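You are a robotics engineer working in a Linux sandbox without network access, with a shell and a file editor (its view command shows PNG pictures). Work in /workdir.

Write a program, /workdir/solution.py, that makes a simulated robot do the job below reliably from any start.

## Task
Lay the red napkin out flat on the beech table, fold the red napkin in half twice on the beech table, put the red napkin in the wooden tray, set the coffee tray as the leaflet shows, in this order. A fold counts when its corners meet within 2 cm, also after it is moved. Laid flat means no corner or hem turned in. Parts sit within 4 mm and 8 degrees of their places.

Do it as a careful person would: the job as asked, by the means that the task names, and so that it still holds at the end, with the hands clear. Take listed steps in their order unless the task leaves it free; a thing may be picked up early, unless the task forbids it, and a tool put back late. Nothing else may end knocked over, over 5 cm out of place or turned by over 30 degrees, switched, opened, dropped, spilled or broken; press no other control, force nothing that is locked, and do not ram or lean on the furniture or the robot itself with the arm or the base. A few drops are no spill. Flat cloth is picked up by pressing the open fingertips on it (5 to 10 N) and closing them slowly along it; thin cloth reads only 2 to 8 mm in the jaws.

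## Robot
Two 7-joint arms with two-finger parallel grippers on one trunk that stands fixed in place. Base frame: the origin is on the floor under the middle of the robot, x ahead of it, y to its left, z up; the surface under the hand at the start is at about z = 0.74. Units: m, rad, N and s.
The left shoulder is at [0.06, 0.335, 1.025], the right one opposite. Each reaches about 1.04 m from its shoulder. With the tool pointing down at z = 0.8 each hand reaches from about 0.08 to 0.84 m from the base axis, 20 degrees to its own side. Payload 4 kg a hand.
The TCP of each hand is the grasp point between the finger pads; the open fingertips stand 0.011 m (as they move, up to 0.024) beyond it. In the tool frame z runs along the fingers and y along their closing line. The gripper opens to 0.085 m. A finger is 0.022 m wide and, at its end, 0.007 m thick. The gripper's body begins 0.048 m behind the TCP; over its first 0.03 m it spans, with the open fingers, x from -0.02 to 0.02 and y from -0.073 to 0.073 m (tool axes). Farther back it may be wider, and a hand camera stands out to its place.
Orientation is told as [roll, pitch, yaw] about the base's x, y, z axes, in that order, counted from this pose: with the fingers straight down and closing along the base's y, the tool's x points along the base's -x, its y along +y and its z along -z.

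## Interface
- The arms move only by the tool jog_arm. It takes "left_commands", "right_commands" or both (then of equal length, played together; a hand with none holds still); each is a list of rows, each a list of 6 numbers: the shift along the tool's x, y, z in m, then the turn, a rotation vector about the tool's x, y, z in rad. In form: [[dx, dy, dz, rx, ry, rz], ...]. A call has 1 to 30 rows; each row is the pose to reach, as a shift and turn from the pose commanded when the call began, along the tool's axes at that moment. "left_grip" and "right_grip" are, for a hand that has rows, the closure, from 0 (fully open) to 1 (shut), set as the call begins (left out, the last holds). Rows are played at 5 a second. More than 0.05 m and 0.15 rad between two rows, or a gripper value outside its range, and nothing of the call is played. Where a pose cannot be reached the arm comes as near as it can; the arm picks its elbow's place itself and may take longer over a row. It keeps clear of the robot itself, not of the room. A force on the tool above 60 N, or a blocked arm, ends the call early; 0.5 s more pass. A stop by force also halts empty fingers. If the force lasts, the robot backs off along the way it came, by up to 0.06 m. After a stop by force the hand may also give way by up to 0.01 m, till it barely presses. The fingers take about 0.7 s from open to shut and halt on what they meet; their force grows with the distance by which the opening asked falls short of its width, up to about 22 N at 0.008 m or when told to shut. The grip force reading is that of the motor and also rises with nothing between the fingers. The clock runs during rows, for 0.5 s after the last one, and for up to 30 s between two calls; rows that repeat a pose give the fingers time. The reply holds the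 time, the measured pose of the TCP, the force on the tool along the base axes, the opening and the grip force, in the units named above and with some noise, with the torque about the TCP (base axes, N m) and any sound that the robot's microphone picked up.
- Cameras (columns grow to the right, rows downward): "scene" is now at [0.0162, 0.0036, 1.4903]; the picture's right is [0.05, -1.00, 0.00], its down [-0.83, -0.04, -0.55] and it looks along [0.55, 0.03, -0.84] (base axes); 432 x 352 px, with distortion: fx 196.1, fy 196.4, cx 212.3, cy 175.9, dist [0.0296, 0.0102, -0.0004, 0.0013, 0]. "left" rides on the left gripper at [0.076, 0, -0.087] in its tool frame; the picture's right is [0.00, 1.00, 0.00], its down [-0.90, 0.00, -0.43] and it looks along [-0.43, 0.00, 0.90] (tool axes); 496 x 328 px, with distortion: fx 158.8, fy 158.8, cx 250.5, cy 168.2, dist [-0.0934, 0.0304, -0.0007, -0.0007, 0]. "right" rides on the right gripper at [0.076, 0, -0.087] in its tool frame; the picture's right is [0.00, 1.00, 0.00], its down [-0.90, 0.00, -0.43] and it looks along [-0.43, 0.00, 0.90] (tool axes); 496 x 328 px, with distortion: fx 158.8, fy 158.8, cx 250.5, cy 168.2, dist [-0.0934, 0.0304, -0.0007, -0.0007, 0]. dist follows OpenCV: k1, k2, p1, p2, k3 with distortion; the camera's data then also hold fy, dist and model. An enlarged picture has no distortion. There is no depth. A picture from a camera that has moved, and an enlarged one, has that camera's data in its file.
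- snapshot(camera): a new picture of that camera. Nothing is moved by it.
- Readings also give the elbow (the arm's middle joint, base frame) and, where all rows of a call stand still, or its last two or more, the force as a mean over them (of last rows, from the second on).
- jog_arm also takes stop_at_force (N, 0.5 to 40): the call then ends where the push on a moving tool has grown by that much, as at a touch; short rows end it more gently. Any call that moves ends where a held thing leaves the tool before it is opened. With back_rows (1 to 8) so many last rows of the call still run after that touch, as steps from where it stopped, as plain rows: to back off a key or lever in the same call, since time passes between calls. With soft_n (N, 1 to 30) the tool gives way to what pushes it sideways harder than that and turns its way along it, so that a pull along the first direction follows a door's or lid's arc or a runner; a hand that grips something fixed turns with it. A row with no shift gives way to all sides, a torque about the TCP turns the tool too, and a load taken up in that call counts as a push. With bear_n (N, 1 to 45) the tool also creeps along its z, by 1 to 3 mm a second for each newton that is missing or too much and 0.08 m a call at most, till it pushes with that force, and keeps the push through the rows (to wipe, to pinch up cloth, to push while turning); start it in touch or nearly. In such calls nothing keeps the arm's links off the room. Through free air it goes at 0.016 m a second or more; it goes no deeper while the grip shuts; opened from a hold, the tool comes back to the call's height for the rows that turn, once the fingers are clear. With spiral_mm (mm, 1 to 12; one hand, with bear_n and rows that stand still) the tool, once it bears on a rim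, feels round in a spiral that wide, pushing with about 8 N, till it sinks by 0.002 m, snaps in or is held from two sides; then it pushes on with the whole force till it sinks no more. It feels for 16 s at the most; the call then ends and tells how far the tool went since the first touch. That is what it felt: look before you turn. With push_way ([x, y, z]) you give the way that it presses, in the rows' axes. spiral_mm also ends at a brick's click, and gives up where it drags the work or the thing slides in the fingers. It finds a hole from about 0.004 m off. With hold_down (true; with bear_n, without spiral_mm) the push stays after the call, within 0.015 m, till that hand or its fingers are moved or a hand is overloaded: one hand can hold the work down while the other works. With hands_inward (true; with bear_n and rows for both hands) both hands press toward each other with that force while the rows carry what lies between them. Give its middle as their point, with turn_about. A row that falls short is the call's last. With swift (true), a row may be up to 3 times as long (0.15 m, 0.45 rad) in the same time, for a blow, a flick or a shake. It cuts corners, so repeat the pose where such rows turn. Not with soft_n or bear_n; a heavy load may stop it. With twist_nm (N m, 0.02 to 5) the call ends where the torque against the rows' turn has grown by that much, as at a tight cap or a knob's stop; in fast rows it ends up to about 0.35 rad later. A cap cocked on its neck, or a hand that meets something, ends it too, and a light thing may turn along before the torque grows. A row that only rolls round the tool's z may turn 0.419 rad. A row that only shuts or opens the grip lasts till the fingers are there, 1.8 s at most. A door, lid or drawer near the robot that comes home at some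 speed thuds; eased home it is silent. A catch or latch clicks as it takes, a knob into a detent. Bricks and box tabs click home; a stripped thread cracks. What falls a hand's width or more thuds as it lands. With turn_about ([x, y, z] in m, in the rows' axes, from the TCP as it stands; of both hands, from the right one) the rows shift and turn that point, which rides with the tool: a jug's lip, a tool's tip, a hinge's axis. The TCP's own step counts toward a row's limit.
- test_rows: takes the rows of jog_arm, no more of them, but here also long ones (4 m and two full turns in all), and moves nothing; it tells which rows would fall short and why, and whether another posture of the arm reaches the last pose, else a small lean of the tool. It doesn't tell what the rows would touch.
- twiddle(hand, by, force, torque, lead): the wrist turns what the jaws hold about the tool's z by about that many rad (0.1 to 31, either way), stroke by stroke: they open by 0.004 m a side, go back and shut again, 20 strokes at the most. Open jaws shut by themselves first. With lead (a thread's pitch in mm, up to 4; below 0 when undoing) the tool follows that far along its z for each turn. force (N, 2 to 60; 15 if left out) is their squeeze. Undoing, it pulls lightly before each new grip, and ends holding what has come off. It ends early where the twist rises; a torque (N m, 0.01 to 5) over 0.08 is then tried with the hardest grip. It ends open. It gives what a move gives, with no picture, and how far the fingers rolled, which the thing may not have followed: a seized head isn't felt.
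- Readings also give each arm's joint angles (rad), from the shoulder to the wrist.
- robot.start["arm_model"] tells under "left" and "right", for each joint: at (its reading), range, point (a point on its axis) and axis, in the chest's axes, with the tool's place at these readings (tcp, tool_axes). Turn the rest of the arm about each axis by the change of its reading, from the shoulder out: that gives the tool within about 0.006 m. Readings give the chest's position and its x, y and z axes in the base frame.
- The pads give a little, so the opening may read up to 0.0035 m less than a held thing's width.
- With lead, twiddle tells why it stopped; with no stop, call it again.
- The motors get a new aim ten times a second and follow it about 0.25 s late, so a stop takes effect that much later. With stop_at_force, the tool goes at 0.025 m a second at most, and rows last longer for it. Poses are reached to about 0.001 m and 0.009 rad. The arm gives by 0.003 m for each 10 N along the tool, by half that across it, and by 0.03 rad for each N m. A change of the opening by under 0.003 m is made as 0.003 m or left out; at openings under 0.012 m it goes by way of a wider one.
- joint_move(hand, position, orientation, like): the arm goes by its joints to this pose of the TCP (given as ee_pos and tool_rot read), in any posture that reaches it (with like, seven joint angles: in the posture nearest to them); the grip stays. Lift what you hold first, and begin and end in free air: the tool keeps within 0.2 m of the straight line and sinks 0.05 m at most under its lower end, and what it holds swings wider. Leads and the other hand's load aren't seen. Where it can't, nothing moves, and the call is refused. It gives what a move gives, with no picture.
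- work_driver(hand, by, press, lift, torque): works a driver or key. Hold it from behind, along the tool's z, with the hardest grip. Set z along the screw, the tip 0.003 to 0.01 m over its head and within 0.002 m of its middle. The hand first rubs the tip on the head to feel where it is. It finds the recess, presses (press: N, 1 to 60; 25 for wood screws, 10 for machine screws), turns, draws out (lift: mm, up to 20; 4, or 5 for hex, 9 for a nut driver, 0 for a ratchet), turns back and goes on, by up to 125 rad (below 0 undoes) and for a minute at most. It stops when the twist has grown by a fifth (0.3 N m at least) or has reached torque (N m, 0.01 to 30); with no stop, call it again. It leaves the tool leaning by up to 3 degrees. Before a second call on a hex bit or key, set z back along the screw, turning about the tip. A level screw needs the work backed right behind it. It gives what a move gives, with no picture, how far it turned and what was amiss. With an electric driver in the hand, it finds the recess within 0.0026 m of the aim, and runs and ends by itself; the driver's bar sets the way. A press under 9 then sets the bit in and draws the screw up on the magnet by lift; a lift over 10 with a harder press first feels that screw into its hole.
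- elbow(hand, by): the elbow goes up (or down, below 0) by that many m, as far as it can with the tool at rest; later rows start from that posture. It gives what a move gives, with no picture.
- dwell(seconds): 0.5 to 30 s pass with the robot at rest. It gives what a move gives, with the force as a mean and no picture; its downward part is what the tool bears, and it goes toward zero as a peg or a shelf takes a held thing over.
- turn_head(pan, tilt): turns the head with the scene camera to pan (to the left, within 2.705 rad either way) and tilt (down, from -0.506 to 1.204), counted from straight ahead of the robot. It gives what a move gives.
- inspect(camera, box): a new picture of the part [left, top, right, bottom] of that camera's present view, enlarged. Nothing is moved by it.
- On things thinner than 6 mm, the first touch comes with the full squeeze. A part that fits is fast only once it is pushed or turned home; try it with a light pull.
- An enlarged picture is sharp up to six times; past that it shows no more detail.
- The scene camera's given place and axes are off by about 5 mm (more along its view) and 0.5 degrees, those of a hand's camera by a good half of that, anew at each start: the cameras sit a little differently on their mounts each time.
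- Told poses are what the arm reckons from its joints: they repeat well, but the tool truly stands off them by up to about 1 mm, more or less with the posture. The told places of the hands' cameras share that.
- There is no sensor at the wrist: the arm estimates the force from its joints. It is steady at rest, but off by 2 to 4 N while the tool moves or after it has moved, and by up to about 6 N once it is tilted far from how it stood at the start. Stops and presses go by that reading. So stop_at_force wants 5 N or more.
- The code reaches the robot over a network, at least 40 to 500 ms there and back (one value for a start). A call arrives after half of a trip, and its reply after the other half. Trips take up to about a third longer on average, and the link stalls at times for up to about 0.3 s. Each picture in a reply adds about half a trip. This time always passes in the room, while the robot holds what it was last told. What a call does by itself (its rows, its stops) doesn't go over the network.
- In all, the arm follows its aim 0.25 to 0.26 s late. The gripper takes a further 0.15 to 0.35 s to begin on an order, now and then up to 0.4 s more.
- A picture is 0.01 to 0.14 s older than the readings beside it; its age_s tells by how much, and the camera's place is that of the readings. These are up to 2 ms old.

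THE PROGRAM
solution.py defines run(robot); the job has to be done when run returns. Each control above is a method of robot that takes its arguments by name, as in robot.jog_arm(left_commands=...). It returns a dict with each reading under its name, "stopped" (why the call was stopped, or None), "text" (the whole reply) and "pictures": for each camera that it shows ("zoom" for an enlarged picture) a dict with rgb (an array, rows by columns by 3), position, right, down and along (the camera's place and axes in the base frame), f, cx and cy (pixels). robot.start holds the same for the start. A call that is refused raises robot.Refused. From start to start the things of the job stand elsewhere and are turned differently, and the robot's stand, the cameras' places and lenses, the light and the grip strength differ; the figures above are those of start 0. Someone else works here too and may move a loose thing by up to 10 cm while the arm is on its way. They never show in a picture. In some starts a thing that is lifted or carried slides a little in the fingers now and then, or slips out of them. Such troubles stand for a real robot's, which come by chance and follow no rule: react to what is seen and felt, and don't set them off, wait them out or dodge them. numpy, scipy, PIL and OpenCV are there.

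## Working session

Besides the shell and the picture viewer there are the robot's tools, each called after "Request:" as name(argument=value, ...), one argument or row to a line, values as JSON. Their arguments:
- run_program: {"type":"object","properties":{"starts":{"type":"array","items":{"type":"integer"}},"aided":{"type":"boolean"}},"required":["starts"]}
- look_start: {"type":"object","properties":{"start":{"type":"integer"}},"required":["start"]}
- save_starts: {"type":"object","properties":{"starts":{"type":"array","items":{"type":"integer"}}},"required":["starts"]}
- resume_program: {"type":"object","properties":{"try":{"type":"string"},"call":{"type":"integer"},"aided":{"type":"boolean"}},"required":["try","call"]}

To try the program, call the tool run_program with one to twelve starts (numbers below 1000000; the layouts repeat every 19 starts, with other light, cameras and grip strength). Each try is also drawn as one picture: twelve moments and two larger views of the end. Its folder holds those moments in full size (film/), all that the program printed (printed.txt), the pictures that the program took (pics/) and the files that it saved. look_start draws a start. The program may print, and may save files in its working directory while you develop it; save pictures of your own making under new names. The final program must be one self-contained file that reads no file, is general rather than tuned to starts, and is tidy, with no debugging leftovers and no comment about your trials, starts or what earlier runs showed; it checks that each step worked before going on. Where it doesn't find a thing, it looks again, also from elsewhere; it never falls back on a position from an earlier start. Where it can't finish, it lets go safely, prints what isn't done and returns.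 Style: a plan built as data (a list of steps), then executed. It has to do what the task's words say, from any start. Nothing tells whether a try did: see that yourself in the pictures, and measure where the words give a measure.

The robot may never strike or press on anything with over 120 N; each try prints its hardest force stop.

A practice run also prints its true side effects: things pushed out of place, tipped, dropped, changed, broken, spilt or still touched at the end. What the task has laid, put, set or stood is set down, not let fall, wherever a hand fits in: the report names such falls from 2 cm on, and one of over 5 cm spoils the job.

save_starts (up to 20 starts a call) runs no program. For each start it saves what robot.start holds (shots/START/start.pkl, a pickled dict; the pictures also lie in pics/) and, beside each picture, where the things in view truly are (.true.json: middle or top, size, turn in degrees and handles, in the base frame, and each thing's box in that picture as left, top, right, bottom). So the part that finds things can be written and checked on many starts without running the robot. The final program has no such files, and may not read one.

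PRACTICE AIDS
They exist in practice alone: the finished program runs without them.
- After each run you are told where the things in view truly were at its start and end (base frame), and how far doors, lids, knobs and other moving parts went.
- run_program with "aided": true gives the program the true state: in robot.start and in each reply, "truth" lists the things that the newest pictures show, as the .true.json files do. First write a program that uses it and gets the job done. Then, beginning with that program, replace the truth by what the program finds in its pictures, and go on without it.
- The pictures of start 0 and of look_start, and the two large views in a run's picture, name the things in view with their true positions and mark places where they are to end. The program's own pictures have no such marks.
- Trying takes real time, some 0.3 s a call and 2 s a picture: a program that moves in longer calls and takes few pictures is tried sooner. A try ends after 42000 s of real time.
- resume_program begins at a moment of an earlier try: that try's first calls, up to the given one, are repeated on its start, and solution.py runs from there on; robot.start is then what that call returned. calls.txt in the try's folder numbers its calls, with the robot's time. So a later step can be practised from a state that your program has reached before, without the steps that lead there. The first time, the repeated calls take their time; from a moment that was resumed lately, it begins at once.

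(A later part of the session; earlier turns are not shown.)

```bash
cd /workdir; cat src/35_job.py src/40_handling.py src/90_plan.py
```

```text
# ---------------------------------------------------------------- getting ready, and the wooden tray

PARKED = {"left": pose((0.42, 0.40), 1.03, np.pi / 2), "right": pose((0.42, -0.42), 1.03, -np.pi / 2)}
RIM_MIDDLE = 0.1165      # from the wooden tray's centre
STRIP_WIDTH = 0.50       # the free strip wanted for spreading the napkin
NAPKIN_SECONDS = 1500    # after this long the napkin is not laid out anew


def way_to_park(hand, tool):
    """Up first, and apart from the other hand before turning."""
    lifted = pose(tool[:2], max(tool[2], 0.90), tool[5])
    return [lifted, pose(0.65 * tool[:2] + 0.35 * PARKED[hand][:2], max(tool[2], 0.96), tool[5]), PARKED[hand]]


class Job:
    """The robot and what it knows of the table."""

    def __init__(self, robot):
        self.rig = Rig(robot)
        self.room = None
        self.tray_shift = np.zeros(2)    # how far the robot itself has slid the wooden tray
        self.misses = 0                  # pinches in a row that did not get the napkin
        self.top_stripes = None          # where the stripes begin at the corner that the folds bring to the top
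        self.chance = np.random.default_rng(0)
        self.parts = {}
        self.parts_set = []

    def park(self, hands=HANDS):
        """Raise these hands and take them to the sides, out of the scene camera's view and of each other's way."""
        rig = self.rig
        for _ in range(3):
            away = [hand for hand in hands if length(rig.aim[hand][:3] - PARKED[hand][:3]) > 0.03]
            if away:
                rig.dash({hand: way_to_park(hand, rig.aim[hand]) for hand in away})
            astray = [hand for hand in away if rig.wound_up(hand) or length(rig.aim[hand] - PARKED[hand]) > 0.1]
            if all([rig.repose(hand, shifted(PARKED[hand], 0.02)) for hand in astray]):
                return

    def correct_scene(self, offset):
        """Allow for things lying this far from where the scene camera shows them."""
        self.room.shift(offset)
        self.rig.camera_error["scene"][:3] += self.rig.lens["scene"][0].axes @ at_height(offset, 0.0)

    def patience(self):
        """The part of the time for the napkin that is still left."""
        return 1 - self.rig.reply["time"] / NAPKIN_SECONDS

    def strip_middle(self):
        """The y at which the napkin is laid out."""
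        right, left = self.room.free_sides()
        return float(np.clip(0.0, right + 0.21, max(left - 0.21, right + 0.21)))


def survey(job):
    """Bring the arms into their usual posture and find the things on the table."""
    rig = job.rig
    for hand in HANDS:
        if rig.wound_up(hand) or rig.reply[hand + "_joint angles"][6] < 0.9:
            rig.repose(hand, pose((0.45, 0.27 * SIDE[hand]), 1.05, 0.0))
    rig.level_head()
    rig.dash({"left": pose((0.42, 0.40), 1.08, np.pi / 2), "right": pose((0.42, -0.45), 1.08, -np.pi / 2)})
    for hand in HANDS:
        rig.gauge_by_fingers(hand)
    job.room = Room(rig.snapshot("scene"))
    from_afar = job.room.things["wooden tray"].centre
    offset = look_at_wooden_tray(job).centre - from_afar
    if length(offset) < 0.035:
        job.correct_scene(offset / 2)


def look_at_wooden_tray(job):
    for height in (1.06, 1.11):
        job.rig.dash({"left": pose(job.room.things["wooden tray"].centre + (0, 0.06), height, np.pi / 2)})
        if job.room.find_again("wooden tray", job.rig.snapshot("left")):
            return job.room.things["wooden tray"]
    raise StepFailed("the wooden tray is not to be seen")


def slide_wooden_tray(job, shift):
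    """Take the tray by the middle of its left rim and slide it, till it has been slid by this much in all."""
    rig, room = job.rig, job.room
    for _ in range(6):
        tray = room.things["wooden tray"]
        if length(shift - job.tray_shift) < 0.012:
            return
        outward = np.pi / 2 + wrap(tray.yaw, np.pi / 2)
        grip = pose(tray.centre + RIM_MIDDLE * unit(outward), 0.780, outward + np.pi / 2)
        rig.dash({"left": shifted(grip, 0.25)}, {"left": 0.045})
        if not room.find_again("wooden tray", rig.snapshot("left")):
            look_at_wooden_tray(job)
        if length(room.things["wooden tray"].centre - tray.centre) > 0.012:
            continue
        rig.move({"left": shifted(grip, 0.03)}, rest=1)
        if rig.move({"left": grip}, speed=0.025, stop_at_force=8):
            rig.stay(["left"], gap=0.0)
            if 0.002 < rig.gap("left") < 0.02:
                rig.move({"left": shifted(grip, xy=shift - job.tray_shift)}, speed=0.15, rest=1)
                way = rig.aim["left"][:2] - grip[:2]
                job.tray_shift += way
                room.things["wooden tray"] = Box(tray.centre + way, tray.yaw, tray.size)
            rig.stay(["left"], gap=0.04)
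        rig.move({"left": shifted(rig.aim["left"], 0.08)}, go_on=True)
        look_at_wooden_tray(job)
    raise StepFailed("the wooden tray would not slide")


def make_room(job):
    """Slide the wooden tray aside, as far as spreading the napkin needs."""
    room = job.room
    right, left = room.free_sides()
    way = min(STRIP_WIDTH - (left - right), room.left - 0.01 - room.things["wooden tray"].corners()[:, 1].max())
    if way > 0.03:
        slide_wooden_tray(job, job.tray_shift + (0, way))


def return_wooden_tray(job):
    slide_wooden_tray(job, np.zeros(2))


# ---------------------------------------------------------------- handling the napkin

SHUT_TIP = fingertip(0.0)
TRAY_FLOOR_Z = 0.745
HELD_GAP = 0.001         # the jaws read less than this when they are empty
RIDGE_INSET = 0.016      # from a hem to a pinch whose ridge runs away from that hem
RIDGE_OFFSET = 0.0255    # from a hem to a pinch whose ridge runs along that hem

# Discs that cover a hand seen from above: how far ahead of the TCP, how far aside, and the radius.
HAND_DISCS = np.array([(0, 0, 0.055), (-0.075, 0, 0.035), (0, 0.05, 0.022), (0, -0.05, 0.022)])


class Pinch:
    """A place to take the napkin by, and the heading of the ridge that the jaws raise there."""

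    def __init__(self, spot, ridge, opening, lean=(0.0, 0.0)):
        self.spot, self.ridge, self.opening, self.lean = spot, ridge, opening, lean

    def tool(self, hand, height):
        """The pose with the open fingertips this high over the place."""
        z = TABLE_Z + height + fingertip(self.opening) - SHUT_TIP
        return within_reach(hand, fingertips_at(self.spot, z, self.ridge, self.lean))


def fingertips_at(xy, z, yaw, lean=(0.0, 0.0)):
    """The pose that brings the shut fingertips here, with the hand leaning over by this vector of angles."""
    ahead, aside = turned(lean, -yaw)
    tool = pose(xy, z, yaw, ahead, -aside)
    tool[:3] -= SHUT_TIP * axes_of(tool)[:, 2]
    return tool


def within_reach(hand, tool):
    """The pose, leaned about its fingertips if the arm's reach asks for it."""
    leaned = leaned_into_reach(hand, tool)
    leaned[:3] += SHUT_TIP * (axes_of(tool)[:, 2] - axes_of(leaned)[:, 2])
    leaned[2] += 0.011 * abs(leaned[4] - tool[4])
    return leaned


def hand_discs(tool):
    return tool[:2] + turned(HAND_DISCS[:, :2], tool[5])


def awkwardness(room, hand, tool):
    """How ill a pose near the table suits an arm, and how near it comes to the leaflet."""
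    x, y = hand_discs(tool).T
    return (3 * (not yaw_allowed(hand, tool)) + 60 * beyond_reach(hand, tool) + abs(tool[4])
            + 60 * max((x + HAND_DISCS[:, 2] - room.back(y)).max() - 0.015, 0))


def crowding(first, second):
    """By how much the two hands or their wrists would overlap."""
    radii = HAND_DISCS[:, 2]
    overlap = radii[:, None] + radii - length(hand_discs(first)[:, None] - hand_discs(second))
    return max(overlap.max(), 0.125 - length(wrist_of(first) - wrist_of(second)), 0)


def level_corners(low, high):
    return at_height([low, high, (low[0], high[1]), (high[0], low[1])], TABLE_Z)


def see_cloth(job, picture, low, high, in_tray=False):
    """What a picture shows of the napkin, either on the bare table or inside the wooden tray."""
    room, view = job.room, TopView(picture, low, high, z=(TRAY_FLOOR_Z if in_tray else TABLE_Z) + 0.002)
    if in_tray:
        return Cloth(view, room.things["wooden tray"].outside_by(view.xy) < -0.008, tint_play=0.05)
    allowed = room.on_table(view.xy, -0.008) & (room.clearance(view.xy) > 0.004)
    return Cloth(view, allowed & (view.xy[..., 0] < room.back(view.xy[..., 1]) - 0.006))


def look_into_tray(job):
    tray = look_at_wooden_tray(job)
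    picture = job.rig.enlarge("left", at_height(tray.corners(), TRAY_FLOOR_Z))
    return see_cloth(job, picture, tray.centre - 0.2, tray.centre + 0.2, in_tray=True)


def look_at_napkin(job):
    """The napkin as it lies between the trays, else anywhere on the table, else in the wooden tray."""
    room = job.room
    job.park()
    right, left = room.free_sides()
    for margin in (0.02, 0.3):
        low = (room.front - 0.02, right - margin)
        high = (max(room.back(right), room.back(left)), left + margin)
        cloth = see_cloth(job, job.rig.enlarge("scene", level_corners(low, high)), low, high)
        if cloth.found and cloth.area > 0.005:
            return cloth
    cloth = look_into_tray(job)
    if not cloth.found:
        raise StepFailed("the napkin is not to be seen")
    return cloth


def follow(job, waypoints, **options):
    """Lead the hands through these sets of poses, also if the cloth leaves one of them on the way."""
    return job.rig.move({hand: [tools[hand] for tools in waypoints] for hand in waypoints[0]}, go_on=True, **options)


def holding(job, hands):
    return [hand for hand in hands if job.rig.gap(hand) > HELD_GAP]


def approach(job, cloth, pinches, least=0.65, untouched=True):
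    """Hover over the pinches and correct them by the hands' own cameras.

    Tells whether the napkin is still there, which it is if it looks at least so much alike. If it is untouched since
    it was seen, the correction also tells how far off the scene camera is.
    """
    rig = job.rig
    hover = {hand: pinch.tool(hand, 0.105) for hand, pinch in pinches.items()}
    rig.dash({hand: [pose(0.7 * rig.aim[hand][:2] + 0.3 * tool[:2], 0.97, tool[5]), shifted(tool, 0.03), tool]
              for hand, tool in hover.items()}, {hand: pinch.opening for hand, pinch in pinches.items()})
    for hand, pinch in pinches.items():
        if length(rig.aim[hand][:3] - hover[hand][:3]) > 0.01:
            return False
        shift, likeness = cloth.shift_to(TopView(rig.snapshot(hand), pinch.spot - 0.07, pinch.spot + 0.07), pinch.spot)
        if likeness < least - 0.2 * job.misses:
            return False
        if likeness > 0.55:
            pinch.spot = pinch.spot + shift
        if likeness > 0.85 and untouched and job.room.clearance(pinch.spot) > 0:
            job.correct_scene(0.25 * shift)
    return True


def slack_for(pinches):
    """How far each hand goes toward the other before closing, so that the jaws need not stretch the cloth."""
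    if len(pinches) == 1:
        return dict.fromkeys(pinches, np.zeros(2))
    line = direction(pinches["left"].spot - pinches["right"].spot)
    return {hand: -SIDE[hand] * line * pinch.opening / 2 * abs(line @ unit(pinch.ridge + np.pi / 2))
            for hand, pinch in pinches.items()}


def press_and_close(job, pinches):
    rig, slack = job.rig, slack_for(pinches)
    rig.move({hand: pinch.tool(hand, 0.005) for hand, pinch in pinches.items()}, speed=0.14)
    rig.move({hand: [rig.aim[hand]] * 3 + [shifted(rig.aim[hand], xy=slack[hand])] for hand in pinches},
             speed=0.04, bear_n=7)
    rig.stay(pinches, gap=0.0, rows=4, bear_n=7)


def take(job, cloth, pinches, least=0.65):
    """Pinch the napkin at these places. Tells whether every hand holds it; if not, none is left on it."""
    if approach(job, cloth, pinches, least):
        press_and_close(job, pinches)
        if len(holding(job, pinches)) == len(pinches):
            job.misses = 0
            return True
        let_go(job, {hand: pinch.opening for hand, pinch in pinches.items()},
               {hand: -slack for hand, slack in slack_for(pinches).items()})
    job.misses += 1
    return False


def let_go(job, openings, sweeps):
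    """Open the fingers while they rest on the cloth and sweep it, which smooths the pinched ridge out again."""
    rig = job.rig
    rig.stay(openings, rows=2, bear_n=4)
    rig.move({hand: shifted(rig.aim[hand], xy=sweeps[hand]) for hand in openings}, openings,
             speed=0.04, rest=2, go_on=True, bear_n=4)
    rig.move({hand: shifted(rig.aim[hand], 0.06) for hand in openings}, speed=0.15, go_on=True)


# ---------------------------------------------------------------- the plan

# For each step: what it is to do, the function that does and checks it, its arguments, and the step to go back to.
Step = collections.namedtuple("Step", "aim action arguments go_back_to", defaults=((), None))
LAY_FLAT = Step("lay the napkin out flat", flatten)
RETURN_TRAY = Step("slide the wooden tray back to its place", return_wooden_tray)
PLAN = [
    Step("find the things on the table", survey),
    Step("make room for the napkin", make_room),
    LAY_FLAT,
    Step("fold the napkin in half", fold_once, go_back_to=LAY_FLAT),
    Step("fold the napkin in half again", fold_again, go_back_to=LAY_FLAT),
    Step("put the napkin in the wooden tray", put_away, go_back_to=LAY_FLAT),
    RETURN_TRAY,
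    Step("find the rings on the coffee tray", gauge_camera),
    Step("stand the saucer on its ring", set_part, ["saucer"]),
    Step("stand the cup on the saucer, handle to the right", set_part, ["cup"]),
    Step("stand the tumbler on its ring", set_part, ["tumbler"]),
    Step("stand the sweet dish on its ring", set_part, ["dish"]),
    Step("put the lid on the dish", set_part, ["lid"]),
    Step("stand the bottle on its ring, label to the front", set_part, ["bottle"]),
    Step("take the hands clear", Job.park),
]


def let_go_safely(job):
    """Lower whatever a hand still holds till it rests, open that hand, and take both hands clear."""
    rig = job.rig
    for hand in holding(job, HANDS):
        if rig.reply[hand + "_grasp_force"] > 5:
            rig.move({hand: shifted(rig.aim[hand], TABLE_Z + 0.03 - rig.aim[hand][2])}, speed=0.025, stop_at_force=6)
            rig.stay([hand], gap=rig.gap(hand) + 0.02)
    job.park()


def work_through(job, plan):
    """Do the steps in turn. Returns those that are not done."""
    index = 0
    while index < len(plan):
        step = plan[index]
        try:
            step.action(job, *step.arguments)
            print(f"{job.rig.reply['time']:.0f} s, done: {step.aim}")
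            index += 1
        except (StepFailed, job.rig.robot.Refused) as trouble:
            print(f"{job.rig.reply['time']:.0f} s, could not {step.aim}: {trouble}")
            let_go_safely(job)
            if step.go_back_to is None or job.patience() <= 0:
                break
            index = plan.index(step.go_back_to)
    return plan[index:]


def run(robot):
    job = Job(robot)
    not_done = work_through(job, PLAN)
    if RETURN_TRAY in not_done[1:] and job.tray_shift.any() and not work_through(job, [RETURN_TRAY, PLAN[-1]]):
        not_done.remove(RETURN_TRAY)
    if not_done:
        print("Not done: " + "; ".join(step.aim for step in not_done))
```

```bash
cd /workdir; cat src/30_clothvis.py src/45_fold.py
```

```text
# ---------------------------------------------------------------- seeing the napkin

NAPKIN = 0.295
CHECK_PERIOD = 0.03425
STRIPE_WIDTH = 0.0145
FIRST_STRIPE = (0.006, 0.020)   # from a hem to the middle of its first red stripe: two hems of each kind


def stripes(distance, first):
    off = np.abs(wrap(distance - first, CHECK_PERIOD))
    return np.clip((STRIPE_WIDTH / 2 - off) / 0.004 + 0.5, 0, 1)


def gingham(across, along):
    """Redness of the check pattern where these two stripe profiles cross."""
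    return (0.17 * np.add.outer(across, along) + 0.34 * np.outer(across, along)).astype(np.float32)


def cloth_tones(view):
    """The redness that shows the checks, and the tint that tells wood from cloth."""
    return (1 - np.exp(-view.red)).astype(np.float32), np.clip(view.yellow - 0.2 * view.red, -0.4, 0.8).astype(np.float32)


class Corner:
    """A true corner of the napkin, lying open on the table."""

    def __init__(self, xy, legs, kinds, score, index):
        self.xy, self.legs, self.score, self.index = xy, legs, score, index
        self.parity = sum(kinds) % 2    # neighbouring corners differ in this


class Cloth:
    """The napkin's outline in a top view, with the hems and corners that its pattern confirms."""

    def __init__(self, view, allowed, tint_play=np.inf):
        self.view = view
        self.usable = usable = view.seen & allowed
        self.redness, tint = cloth_tones(view)
        wood = (tint > np.percentile(tint[usable], 90) - 0.13) & usable
        wood_tint, wood_red = np.median(tint[wood]), np.median(view.red[wood])
        bright = view.rgb[..., 0] > 0.3 * np.median(view.rgb[..., 0][wood])
        checks = (view.red > wood_red + 0.4) & (tint < wood_tint - 0.1) & bright & usable
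        whites = ndimage.maximum_filter(checks, 25) & (view.red < wood_red) & bright
        white_tint, pink_tint = np.percentile(tint[whites], (25, 75)) if whites.any() else (-1.0, -1.0)
        limit = min(wood_tint - np.clip(0.55 * (wood_tint - white_tint), 0.05, 0.125), pink_tint + tint_play)
        mask = (tint < limit) & (view.red > min(wood_red - 0.55, -0.1)) & bright & usable | checks
        shaded_wood = (tint > limit - 0.06) & (view.rgb[..., 2] < 1.15 * np.median(view.rgb[..., 2][wood])) & ~checks
        sure = ndimage.binary_opening(mask & ~shaded_wood, np.ones((3, 3)))
        mask = ndimage.binary_opening(mask, np.ones((3, 3))) & ndimage.grey_closing(sure, 13)
        labels, count = ndimage.label(mask)
        votes = np.bincount(labels[checks], minlength=count + 1)
        votes[0] = 0
        self.found = votes.max() * view.step ** 2 > 4e-5
        if not self.found:
            return
        self.mask = ndimage.binary_fill_holes(labels == votes.argmax())
        self.area = self.mask.sum() * view.step ** 2
        self.middle = view.xy[self.mask].mean(axis=0)
        self._trace_outline()
        self.hem = self._hem_scores() > 0.72
        self.corners = self._find_corners()

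    def _trace_outline(self):
        """Outline points 1 mm apart, counterclockwise, with their inward normals."""
        contours = cv2.findContours(self.mask.astype(np.uint8), cv2.RETR_EXTERNAL, cv2.CHAIN_APPROX_NONE)[0]
        points = self.view.place(max(contours, key=len)[:, 0])
        points = ndimage.gaussian_filter1d(points, 1.0, axis=0, mode="wrap")
        if cv2.contourArea(points.astype(np.float32), True) < 0:
            points = points[::-1]
        points = np.vstack([points, points[:1]])
        run = np.concatenate([[0], np.cumsum(length(np.diff(points, axis=0)))])
        even = np.arange(0, run[-1], 0.001)
        self.outline = np.stack([np.interp(even, run, points[:, k]) for k in (0, 1)], axis=1)
        tangent = ndimage.gaussian_filter1d(self.outline, 6, axis=0, order=1, mode="wrap")
        self.normal = turned(tangent / length(tangent)[:, None], np.pi / 2)
        self.cut = self.view.at(ndimage.binary_erosion(self.usable, iterations=3), self.outline) < 0.5

    def _hem_scores(self):
        """For each outline point, how well the pattern beside it fits a hem rather than a fold."""
        depth, along = np.arange(2, 31) * 0.001, np.arange(-18, 19) * 0.001
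        strip = self.view.at(self.redness, self.outline[:, None] + self.normal[:, None] * depth[:, None])
        strip = np.pad(strip, ((18, 18), (0, 0)), mode="wrap")
        scores = [cv2.matchTemplate(strip, gingham(stripes(along, phase), stripes(depth, first)),
                                    cv2.TM_CCOEFF_NORMED)[:, 0]
                  for first in FIRST_STRIPE for phase in np.arange(16) * CHECK_PERIOD / 16]
        return np.where(self.cut, 0, np.max(scores, axis=0))

    def _find_corners(self):
        outline, count = self.outline, len(self.outline)
        ahead, behind = np.roll(outline, -15, axis=0) - outline, np.roll(outline, 15, axis=0) - outline
        angle = (np.arctan2(behind[:, 1], behind[:, 0]) - np.arctan2(ahead[:, 1], ahead[:, 0])) % (2 * np.pi)
        sharpest = (angle == ndimage.minimum_filter1d(angle, 21, mode="wrap")) & (angle < 2.2) & ~self.cut
        depth = np.arange(2, 36) * 0.001
        corners = []
        for index in np.flatnonzero(sharpest):
            legs = []
            for sense in (1, -1):
                points = outline[(index + sense * np.arange(4, 28)) % count]
                axis = np.linalg.svd(points - points.mean(axis=0), full_matrices=False)[2][0]
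                legs.append((points.mean(axis=0), axis * np.sign(axis @ (points[-1] - points[0]))))
            (a, u), (b, v) = legs
            if abs(u @ v) > 0.55:
                continue
            xy = a + u * np.linalg.solve(np.column_stack([u, -v]), b - a)[0]
            if length(xy - outline[index]) > 0.006:
                continue
            patch = self.view.at(self.redness, xy + depth[:, None, None] * u + depth[None, :, None] * v)
            score, kinds = max(
                (correlation(patch, gingham(stripes(depth, FIRST_STRIPE[i]), stripes(depth, FIRST_STRIPE[j]))), (i, j))
                for i in (0, 1) for j in (0, 1))
            if score > 0.72:
                corners.append(Corner(xy, (u, v), kinds, score, index))
        return corners

    def hem_runs(self):
        """Stretches of the outline that are one hem, as (first index, number of points)."""
        count = len(self.outline)
        hem = ndimage.minimum_filter1d(ndimage.maximum_filter1d(self.hem, 25, mode="wrap"), 25, mode="wrap")
        for corner in self.corners:
            hem[(corner.index + np.arange(-30, 31)) % count] = True
        bend = np.sum(np.roll(self.normal, 9, axis=0) * np.roll(self.normal, -9, axis=0), axis=1)
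        for corner in self.corners:
            bend[(corner.index + np.arange(-22, 23)) % count] = 1
        hem &= bend > 0.8
        hem[[corner.index for corner in self.corners]] = False
        starts = np.flatnonzero(hem & ~np.roll(hem, 1))
        return [(int(first), int(np.argmin(np.roll(hem, -first)))) for first in starts]

    def weave_at(self, xy):
        """The heading of the checks about these places, to within a quarter turn."""
        down, right = np.gradient(cv2.GaussianBlur(self.redness, (0, 0), 1.5))
        slope = down + 1j * right
        votes = slope ** 4 / (np.abs(slope) ** 2 + 1e-9) * ndimage.binary_erosion(self.mask, iterations=4)
        real, imaginary = (self.view.at(cv2.GaussianBlur(part, (0, 0), 12), xy) for part in (votes.real, votes.imag))
        return np.arctan2(imaginary, real) / 4

    def quadrangle(self):
        """The outline's four outermost points: far left, near left, near right and far right."""
        yaw = wrap(np.radians(cv2.minAreaRect((1000 * self.outline).astype(np.float32))[2]), np.pi / 2)
        return self.outline[np.argmax(self.outline @ unit(yaw + np.pi / 4 + np.pi / 2 * np.arange(4)), axis=0)]

    def frame(self):
        """Where the lines through the outline's four sides meet: the corners, as they would be if none were turned in."""
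        ends = np.roll(self.quadrangle(), -1, axis=0)
        lines = []
        for first, last in zip(self.quadrangle(), ends):
            along, aside = turned(self.outline - first, -heading(last - first)).T
            on_side = (np.abs(along / length(last - first) - 0.5) < 0.42) & (np.abs(aside) < 0.04)
            if on_side.sum() < 10:
                return self.quadrangle()
            vx, vy, x, y = cv2.fitLine((1000 * self.outline[on_side]).astype(np.float32), cv2.DIST_L1, 0, 0.01, 0.01).ravel()
            lines.append((-vy, vx, (vx * y - vy * x) / 1000))
        pairs = np.stack([lines, np.roll(lines, 1, axis=0)], axis=1).astype(float)
        return np.array([np.linalg.lstsq(pair[:, :2], pair[:, 2], rcond=None)[0] for pair in pairs])

    def sides(self):
        """The lengths of the frame's left, near, right and far sides."""
        corners = self.frame()
        return length(np.roll(corners, -1, axis=0) - corners)

    def bulge(self):
        """How far the outline strays from the frame."""
        polygon = (1000 * self.frame()).astype(np.float32)
        return max(abs(cv2.pointPolygonTest(polygon, point, True)) for point in (1000 * self.outline[::4]).tolist()) / 1000

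    def blunted(self):
        """By how much the outline falls short of each corner of the frame."""
        corners = self.frame()
        outward = corners - corners.mean(axis=0)
        outward /= length(outward)[:, None]
        return np.sum(corners * outward, axis=1) - (self.outline @ outward.T).max(axis=0)

    def confirmed(self):
        """For each corner of the frame, whether the pattern shows a true corner there."""
        return np.array([any(length(corner.xy - xy) < 0.02 for corner in self.corners) for xy in self.frame()])

    def edge_towards(self, xy, way):
        """Where a line from this place in this direction leaves the cloth."""
        ahead, aside = turned(self.outline - xy, -heading(way)).T
        return xy + way * ahead[np.abs(aside) < max(0.01, 2 * np.abs(aside).min())].max()

    def shift_to(self, view, xy):
        """How far the part about this place lies elsewhere in another top view, and how alike the two are."""
        patch = xy - np.moveaxis(np.mgrid[-40:41, -40:41], 0, -1) * view.step
        level = self.view.at(ndimage.binary_erosion(self.usable, iterations=6), patch).round()
        likeness = sum(weight * cv2.matchTemplate(theirs, self.view.at(ours, patch), cv2.TM_CCOEFF_NORMED, mask=level)
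                       for weight, ours, theirs in zip((0.3, 0.7), cloth_tones(self.view), cloth_tones(view)))
        likeness = np.nan_to_num(likeness, posinf=0.0, neginf=0.0)
        shifts = view.xy[40:-40, 40:-40] - xy
        best = np.unravel_index(np.argmax(likeness - 2 * (length(shifts) > CHECK_PERIOD / 2)), likeness.shape)
        return shifts[best], float(likeness[best])

    def first_stripe(self, edge, inward, depth):
        """How far in from this point the red stripes begin, to within a period, going by the checks at this depth."""
        steps = np.linspace(-CHECK_PERIOD, CHECK_PERIOD, 64, endpoint=False)
        patch = edge + (depth + steps)[:, None, None] * inward + 0.5 * steps[:, None] * turned(inward, np.pi / 2)
        wave = self.view.at(self.redness, patch).mean(axis=1) @ np.exp(2j * np.pi * (depth + steps) / CHECK_PERIOD)
        return float(np.angle(wave)) * CHECK_PERIOD / (2 * np.pi)

    def frame_corner(self, number):
        """This corner of the frame, and the directions of its two sides."""
        corner, after, _, before = np.roll(self.frame(), -number, axis=0)
        return corner, np.array([direction(after - corner), direction(before - corner)])

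    def corner_stripes(self, number):
        """How far from this corner of the frame the red stripes begin, along each of its two sides."""
        corner, legs = self.frame_corner(number)
        return np.array([self.first_stripe(corner + 0.04 * across, along, 0.04) for along, across in (legs, legs[::-1])])

    def evenness(self, number):
        """How well the checks near this corner of the frame fit those of one smooth layer."""
        (corner, legs), depth = self.frame_corner(number), np.arange(20, 72) * 0.001
        patch = self.view.at(self.redness, corner + depth[:, None, None] * legs[0] + depth[None, :, None] * legs[1])
        return correlation(patch, gingham(*(stripes(depth, first) for first in self.corner_stripes(number))))


# ---------------------------------------------------------------- folding the napkin and putting it away

FORWARD = np.array([1.0, 0.0])
PAGE_DEPTH = 0.046       # from the hem to the fingertips that hold it for the second fold
PAGE_ASIDE = 0.005       # from that hem's middle toward the loose corners
PAGE_OVER = 0.002        # the turned half is laid this much long, as towing draws it back,
PAGE_SKEW = 0.004        # and this much toward the loose corners
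TOW_DEPTH = 0.056        # from the folded napkin's corner to the fingertips that tow it
OUTER_LAYER = 0.291      # the lengths of the top and the bottom layer together
CORNER_PLAY = 0.02       # how far apart a fold's corners may lie; a margin is kept while there is time to fold anew
TRIES = 4

# The fingertips' way in the second fold: how far past the crease as a part of their first distance from it, the
# height, and how far the hand leans ahead.
FOLD_ARC = [(-1.0, 0.775, 0.0), (-0.75, 0.812, 0.0), (-0.4, 0.832, 0.1), (0.0, 0.838, 0.25), (0.4, 0.828, 0.45),
            (0.7, 0.797, 0.62), (0.9, 0.758, 0.82)]
CREASE_TO_HEM = 0.1445   # when the turned half lies right
PIN_DEPTH = 0.103        # from its hem to where the turned half is watched and then pinned
PIN_LEAN = 0.65
FINGER_THICKNESS = 0.007
WIPE = [(0.065, 0.018), (0.035, 0.013), (0.016, 0.010)]     # the fingertips' distance from the hem, and their height


def is_rectangle(cloth, size, slack):
    """Whether the outline is a rectangle of this depth and width."""
    return cloth.found and np.abs(cloth.sides() - np.tile(size, 2)).max() < slack and cloth.bulge() < slack


def shortfall(stripes_now, stripes_before, roughly=0.01):
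    """How far the top layer's hem lies inside the outline, going by how far its stripes have moved in."""
    return wrap(stripes_now - stripes_before - roughly, CHECK_PERIOD) + roughly


def corner_spread(job, cloth, number):
    """How far apart the four loose corners lie, at this corner of the twice folded napkin's outline.

    The stripes tell the top one, the outline the one that stands out most, and the sides' lengths those hidden below.
    """
    corner, legs = cloth.frame_corner(number)
    top = shortfall(cloth.corner_stripes(number), job.top_stripes)
    near = cloth.outline[length(cloth.outline - corner) < 0.04]
    outermost = ((near - corner) @ legs.T).min(axis=0, initial=0.0)
    hem_side, crease_side = cloth.sides()[[number, number - 1]]
    hidden = np.array([hem_side - NAPKIN / 2 - top[0], 2 * crease_side - top[1] - OUTER_LAYER])
    return length(np.ptp([top, outermost, np.maximum(hidden, 0)], axis=0))


def corners_meet(job, cloth, where):
    """Whether the napkin lies smoothly folded in four, with its loose corners together near this place."""
    limit = CORNER_PLAY - 0.003 * np.clip(3 * job.patience(), 0, 1)
    if not is_rectangle(cloth, (NAPKIN / 2, NAPKIN / 2), 0.016):
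        return False
    loose = np.argmin(length(cloth.frame() - where))
    return (min(map(cloth.evenness, range(4))) > 0.4 and cloth.evenness(loose) > 0.77
            and corner_spread(job, cloth, loose) < limit)


def side_middles(cloth):
    """The middles of a rectangular outline's left and right edges, and the direction from the right one to the left."""
    frame = cloth.frame()
    left, right = frame[:2].mean(axis=0), frame[2:].mean(axis=0)
    line = direction(left - right)
    return cloth.edge_towards(left, line), cloth.edge_towards(right, -line), line


def views_of(job, size):
    """The napkin as it shows at each try at taking it, for as long as it is a rectangle of this size."""
    for _ in range(TRIES):
        cloth = look_at_napkin(job)
        if not is_rectangle(cloth, size, 0.025):
            raise StepFailed("the napkin has lost its shape")
        yield cloth
    raise StepFailed("the napkin could not be picked up")


def fold_once(job):
    """Lift the napkin by the middles of its side hems, so that it hangs folded, and draw it onto the table."""
    rig, front = job.rig, job.room.front
    y = min(job.strip_middle() + 0.03, job.room.free_sides()[1] - 0.19)
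    for cloth in views_of(job, (NAPKIN, NAPKIN)):
        left, right, line = side_middles(cloth)
        pinches = {hand: Pinch(edge - SIDE[hand] * RIDGE_INSET * line, heading(line) - np.pi * (hand == "right"),
                               0.042 + 0.004 * job.misses) for hand, edge in zip(HANDS, (left, right))}
        if take(job, cloth, pinches):
            break
    job.top_stripes = cloth.corner_stripes(0)
    span = length(pinches["left"].spot - pinches["right"].spot)
    path = [{hand: fingertips_at(pinch.spot, 0.92, pinch.ridge) for hand, pinch in pinches.items()}]
    path += [{hand: fingertips_at((front + x, y + SIDE[hand] * span / 2), z, SIDE[hand] * np.pi / 2, 0.55 * FORWARD)
              for hand in HANDS} for x, z in ((0.0, 0.93), (-0.06, 0.92), (-0.06, 0.81), (0.06, 0.77), (0.225, 0.751))]
    follow(job, path, speed=0.15, rest=1)
    rig.stay(HANDS, gap=0.02, rows=2)
    follow(job, [{hand: shifted(rig.aim[hand], up, ahead * FORWARD) for hand in HANDS}
                 for ahead, up in ((0.03, 0.0), (0.045, 0.07))], speed=0.1)
    if not is_rectangle(look_at_napkin(job), (NAPKIN / 2, NAPKIN), 0.017):
        raise StepFailed("the first fold is not true")


def scoop(job, hand, cloth, edge, outward, depth):
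    """Take all layers at this point of an edge. Returns where the fingertips hold them, or None.

    One finger holds the layers down, this far in, while the other, on the table, pushes them all up against it.
    """
    rig, opening = job.rig, depth + 0.008
    pinch = Pinch(edge - (depth - opening / 2) * outward, across_yaw(hand, outward), opening, 0.05 * outward)
    if approach(job, cloth, {hand: pinch}):
        rig.move({hand: pinch.tool(hand, 0.005)}, speed=0.12)
        rig.stay([hand], rows=5, bear_n=8)
        for gap in opening * np.array([2, 1, 0]) / 3:
            rig.move({hand: shifted(rig.aim[hand], xy=-opening / 6 * outward)}, {hand: gap}, speed=0.02,
                     rest=0 if gap else 2, bear_n=8)
        if holding(job, [hand]):
            job.misses = 0
            return pinch.spot - opening / 2 * outward
        let_go(job, {hand: opening}, {hand: opening / 2 * outward})
    job.misses += 1
    return None


def across_yaw(hand, line):
    """The yaw at which a hand's jaws close along this line, which runs about sideways."""
    return SIDE[hand] * np.pi + wrap(heading(line) + np.pi / 2, np.pi)


def lead(job, hand, tools, **options):
    follow(job, [{hand: within_reach(hand, tool)} for tool in tools], **options)


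def draw_page_home(job, hem, way, first_stripe):
    """Watch the turned half from above, and draw it on till its hem will come to lie on the hem below.

    The crease's place tells roughly how far that is, the stripes tell it exactly. Returns the middle of the hem below.
    """
    rig, forward = job.rig, turned(way, np.pi / 2)
    rig.dash({"left": pose(hem - 0.165 * way, 1.03, heading(-way))}, {"left": FULL_GAP})
    low, high = hem - (0.13, 0.06), hem + (0.13, 0.2)
    for look in range(3):
        cloth = see_cloth(job, rig.enlarge("left", level_corners(low, high)), low, high)
        if not cloth.found:
            break
        if look == 0:
            ends = [cloth.edge_towards(hem + aside * forward, way) for aside in (-0.064, 0.008, 0.021, 0.034, 0.047, 0.06)]
            hem = hem + way * np.clip(np.percentile((ends - hem) @ way, 25), -0.02, 0.02)
        crease = np.median([(hem - cloth.edge_towards(hem + aside * forward, -way)) @ way for aside in (-0.04, 0, 0.04)])
        roughly = 0.002 + 1.4 * (crease - CREASE_TO_HEM)
        short = shortfall(cloth.first_stripe(hem - PAGE_ASIDE * forward, -way, PIN_DEPTH), first_stripe, roughly) + PAGE_OVER
        if short < 0.0025:
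            break
        rig.move({"right": shifted(rig.aim["right"], xy=min(short, 0.02) * way)}, speed=0.05, rest=1, go_on=True)
    return hem


def wipe_down(job, hand, edge, way, floor=TABLE_Z):
    """Wipe the folded napkin's top layers down toward this point of their edge, and press them."""
    rig = job.rig
    path = [fingertips_at(edge - inset * way, floor + height, across_yaw(hand, way)) for inset, height in WIPE]
    rig.dash({hand: within_reach(hand, shifted(path[0], 0.045))}, {hand: 0.0})
    lead(job, hand, path, speed=0.07, rest=1)
    rig.stay([hand], rows=4, bear_n=8)
    rig.move({hand: shifted(rig.aim[hand], 0.06)}, speed=0.15, go_on=True)


def fold_again(job):
    """Scoop up the folded strip's left end and turn it over like a page. The other hand pins it while the jaws let go."""
    rig = job.rig
    for cloth in views_of(job, (NAPKIN / 2, NAPKIN)):
        left, right, line = side_middles(cloth)
        way, nearer, radius = -line, turned(line, np.pi / 2), length(left - right) / 2 - PAGE_DEPTH
        tips = scoop(job, "right", cloth, cloth.edge_towards(left + PAGE_ASIDE * nearer, line), line, PAGE_DEPTH)
        if tips is not None:
            break
    stride, yaw = radius * way + PAGE_SKEW / 2 * nearer, across_yaw("right", way)
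    lead(job, "right", [fingertips_at(tips + (1 + part) * stride, z, yaw, lean * way) for part, z, lean in FOLD_ARC],
         speed=0.12, rest=1)
    hem = tips + (2 * radius + PAGE_DEPTH) * way - PAGE_ASIDE * nearer
    hem = draw_page_home(job, hem, way, cloth.first_stripe(left + PAGE_ASIDE * nearer, way, PIN_DEPTH))
    pin = fingertips_at(hem - PIN_DEPTH * way + PAGE_ASIDE * nearer, TABLE_Z + 0.002 + FINGER_THICKNESS * np.sin(PIN_LEAN),
                        across_yaw("left", way), PIN_LEAN * line)
    rig.dash({"left": [shifted(pin, 0.16, 0.02 * line), shifted(pin, 0.055)]}, {"left": 0.0})
    lead(job, "left", [shifted(pin, 0.012)], speed=0.1)
    lead(job, "left", [pin], speed=0.025, rest=1)
    lean = FOLD_ARC[-1][2]
    for gap in (0.025, 0.05):
        rig.move({"right": shifted(rig.aim["right"], 0.0125 * np.sin(lean), -0.0125 * np.cos(lean) * way)}, {"right": gap},
                 speed=0.03, go_on=True)
    lead(job, "right", [shifted(rig.aim["right"], up, on * way) for up, on in ((0.003, 0.04), (0.06, 0.05))], speed=0.08)
    lead(job, "left", [shifted(rig.aim["left"], 0.03), shifted(rig.aim["left"], 0.08, 0.1 * line)], speed=0.15)
    for aside in (PAGE_ASIDE, 0.05):
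        wipe_down(job, "right", hem + aside * nearer, way)
    if not corners_meet(job, look_at_napkin(job), hem + NAPKIN / 4 * nearer):
        raise StepFailed("the second fold is not true")


def put_away(job):
    """Scoop the folded napkin up by the corner where all its layers join, and tow it over the rim into the wooden tray."""
    rig, tray = job.rig, look_at_wooden_tray(job)
    for cloth in views_of(job, (NAPKIN / 2, NAPKIN / 2)):
        joined, _, loose, _ = cloth.frame()
        outward = direction(joined - loose)
        tips = scoop(job, "left", cloth, cloth.edge_towards(joined, outward), outward, TOW_DEPTH)
        if tips is not None:
            break
    straight = heading(tray.centre - tips)
    diagonal = straight - 0.12 + wrap(tray.yaw + np.pi / 4 - straight + 0.12, np.pi / 2)
    way = unit(np.clip(straight, diagonal - 0.38, diagonal + 0.38))
    end, yaw = tray.centre + (NAPKIN / np.sqrt(8) - TOW_DEPTH + 0.009) * way, across_yaw("left", way)
    path = [fingertips_at(tips + 0.03 * outward, 0.78, across_yaw("left", outward))]
    path += [fingertips_at(end - back * way, z, yaw)
             for back, z in ((0.24, 0.795), (0.1, 0.795), (0.04, 0.777), (0.0, TRAY_FLOOR_Z + 0.011))]
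    lead(job, "left", path, speed=0.1, spin=0.5, rest=1)
    for gap in TOW_DEPTH * np.array([1, 2, 3]) / 3:
        rig.move({"left": shifted(rig.aim["left"], xy=TOW_DEPTH / 6 * way)}, {"left": gap}, speed=0.025, go_on=True)
    rig.move({"left": shifted(rig.aim["left"], 0.06)}, speed=0.12, go_on=True)
    cloth = look_into_tray(job)
    if is_rectangle(cloth, (NAPKIN / 2, NAPKIN / 2), 0.025):
        loose = min(cloth.frame(), key=lambda corner: corner @ way)
        outward = direction(loose - cloth.middle)
        wipe_down(job, "left", loose - 0.008 * outward, outward, TRAY_FLOOR_Z)
    if not corners_meet(job, look_into_tray(job), tray.centre - 0.1 * way):
        raise StepFailed("the napkin does not lie folded in the wooden tray")
```

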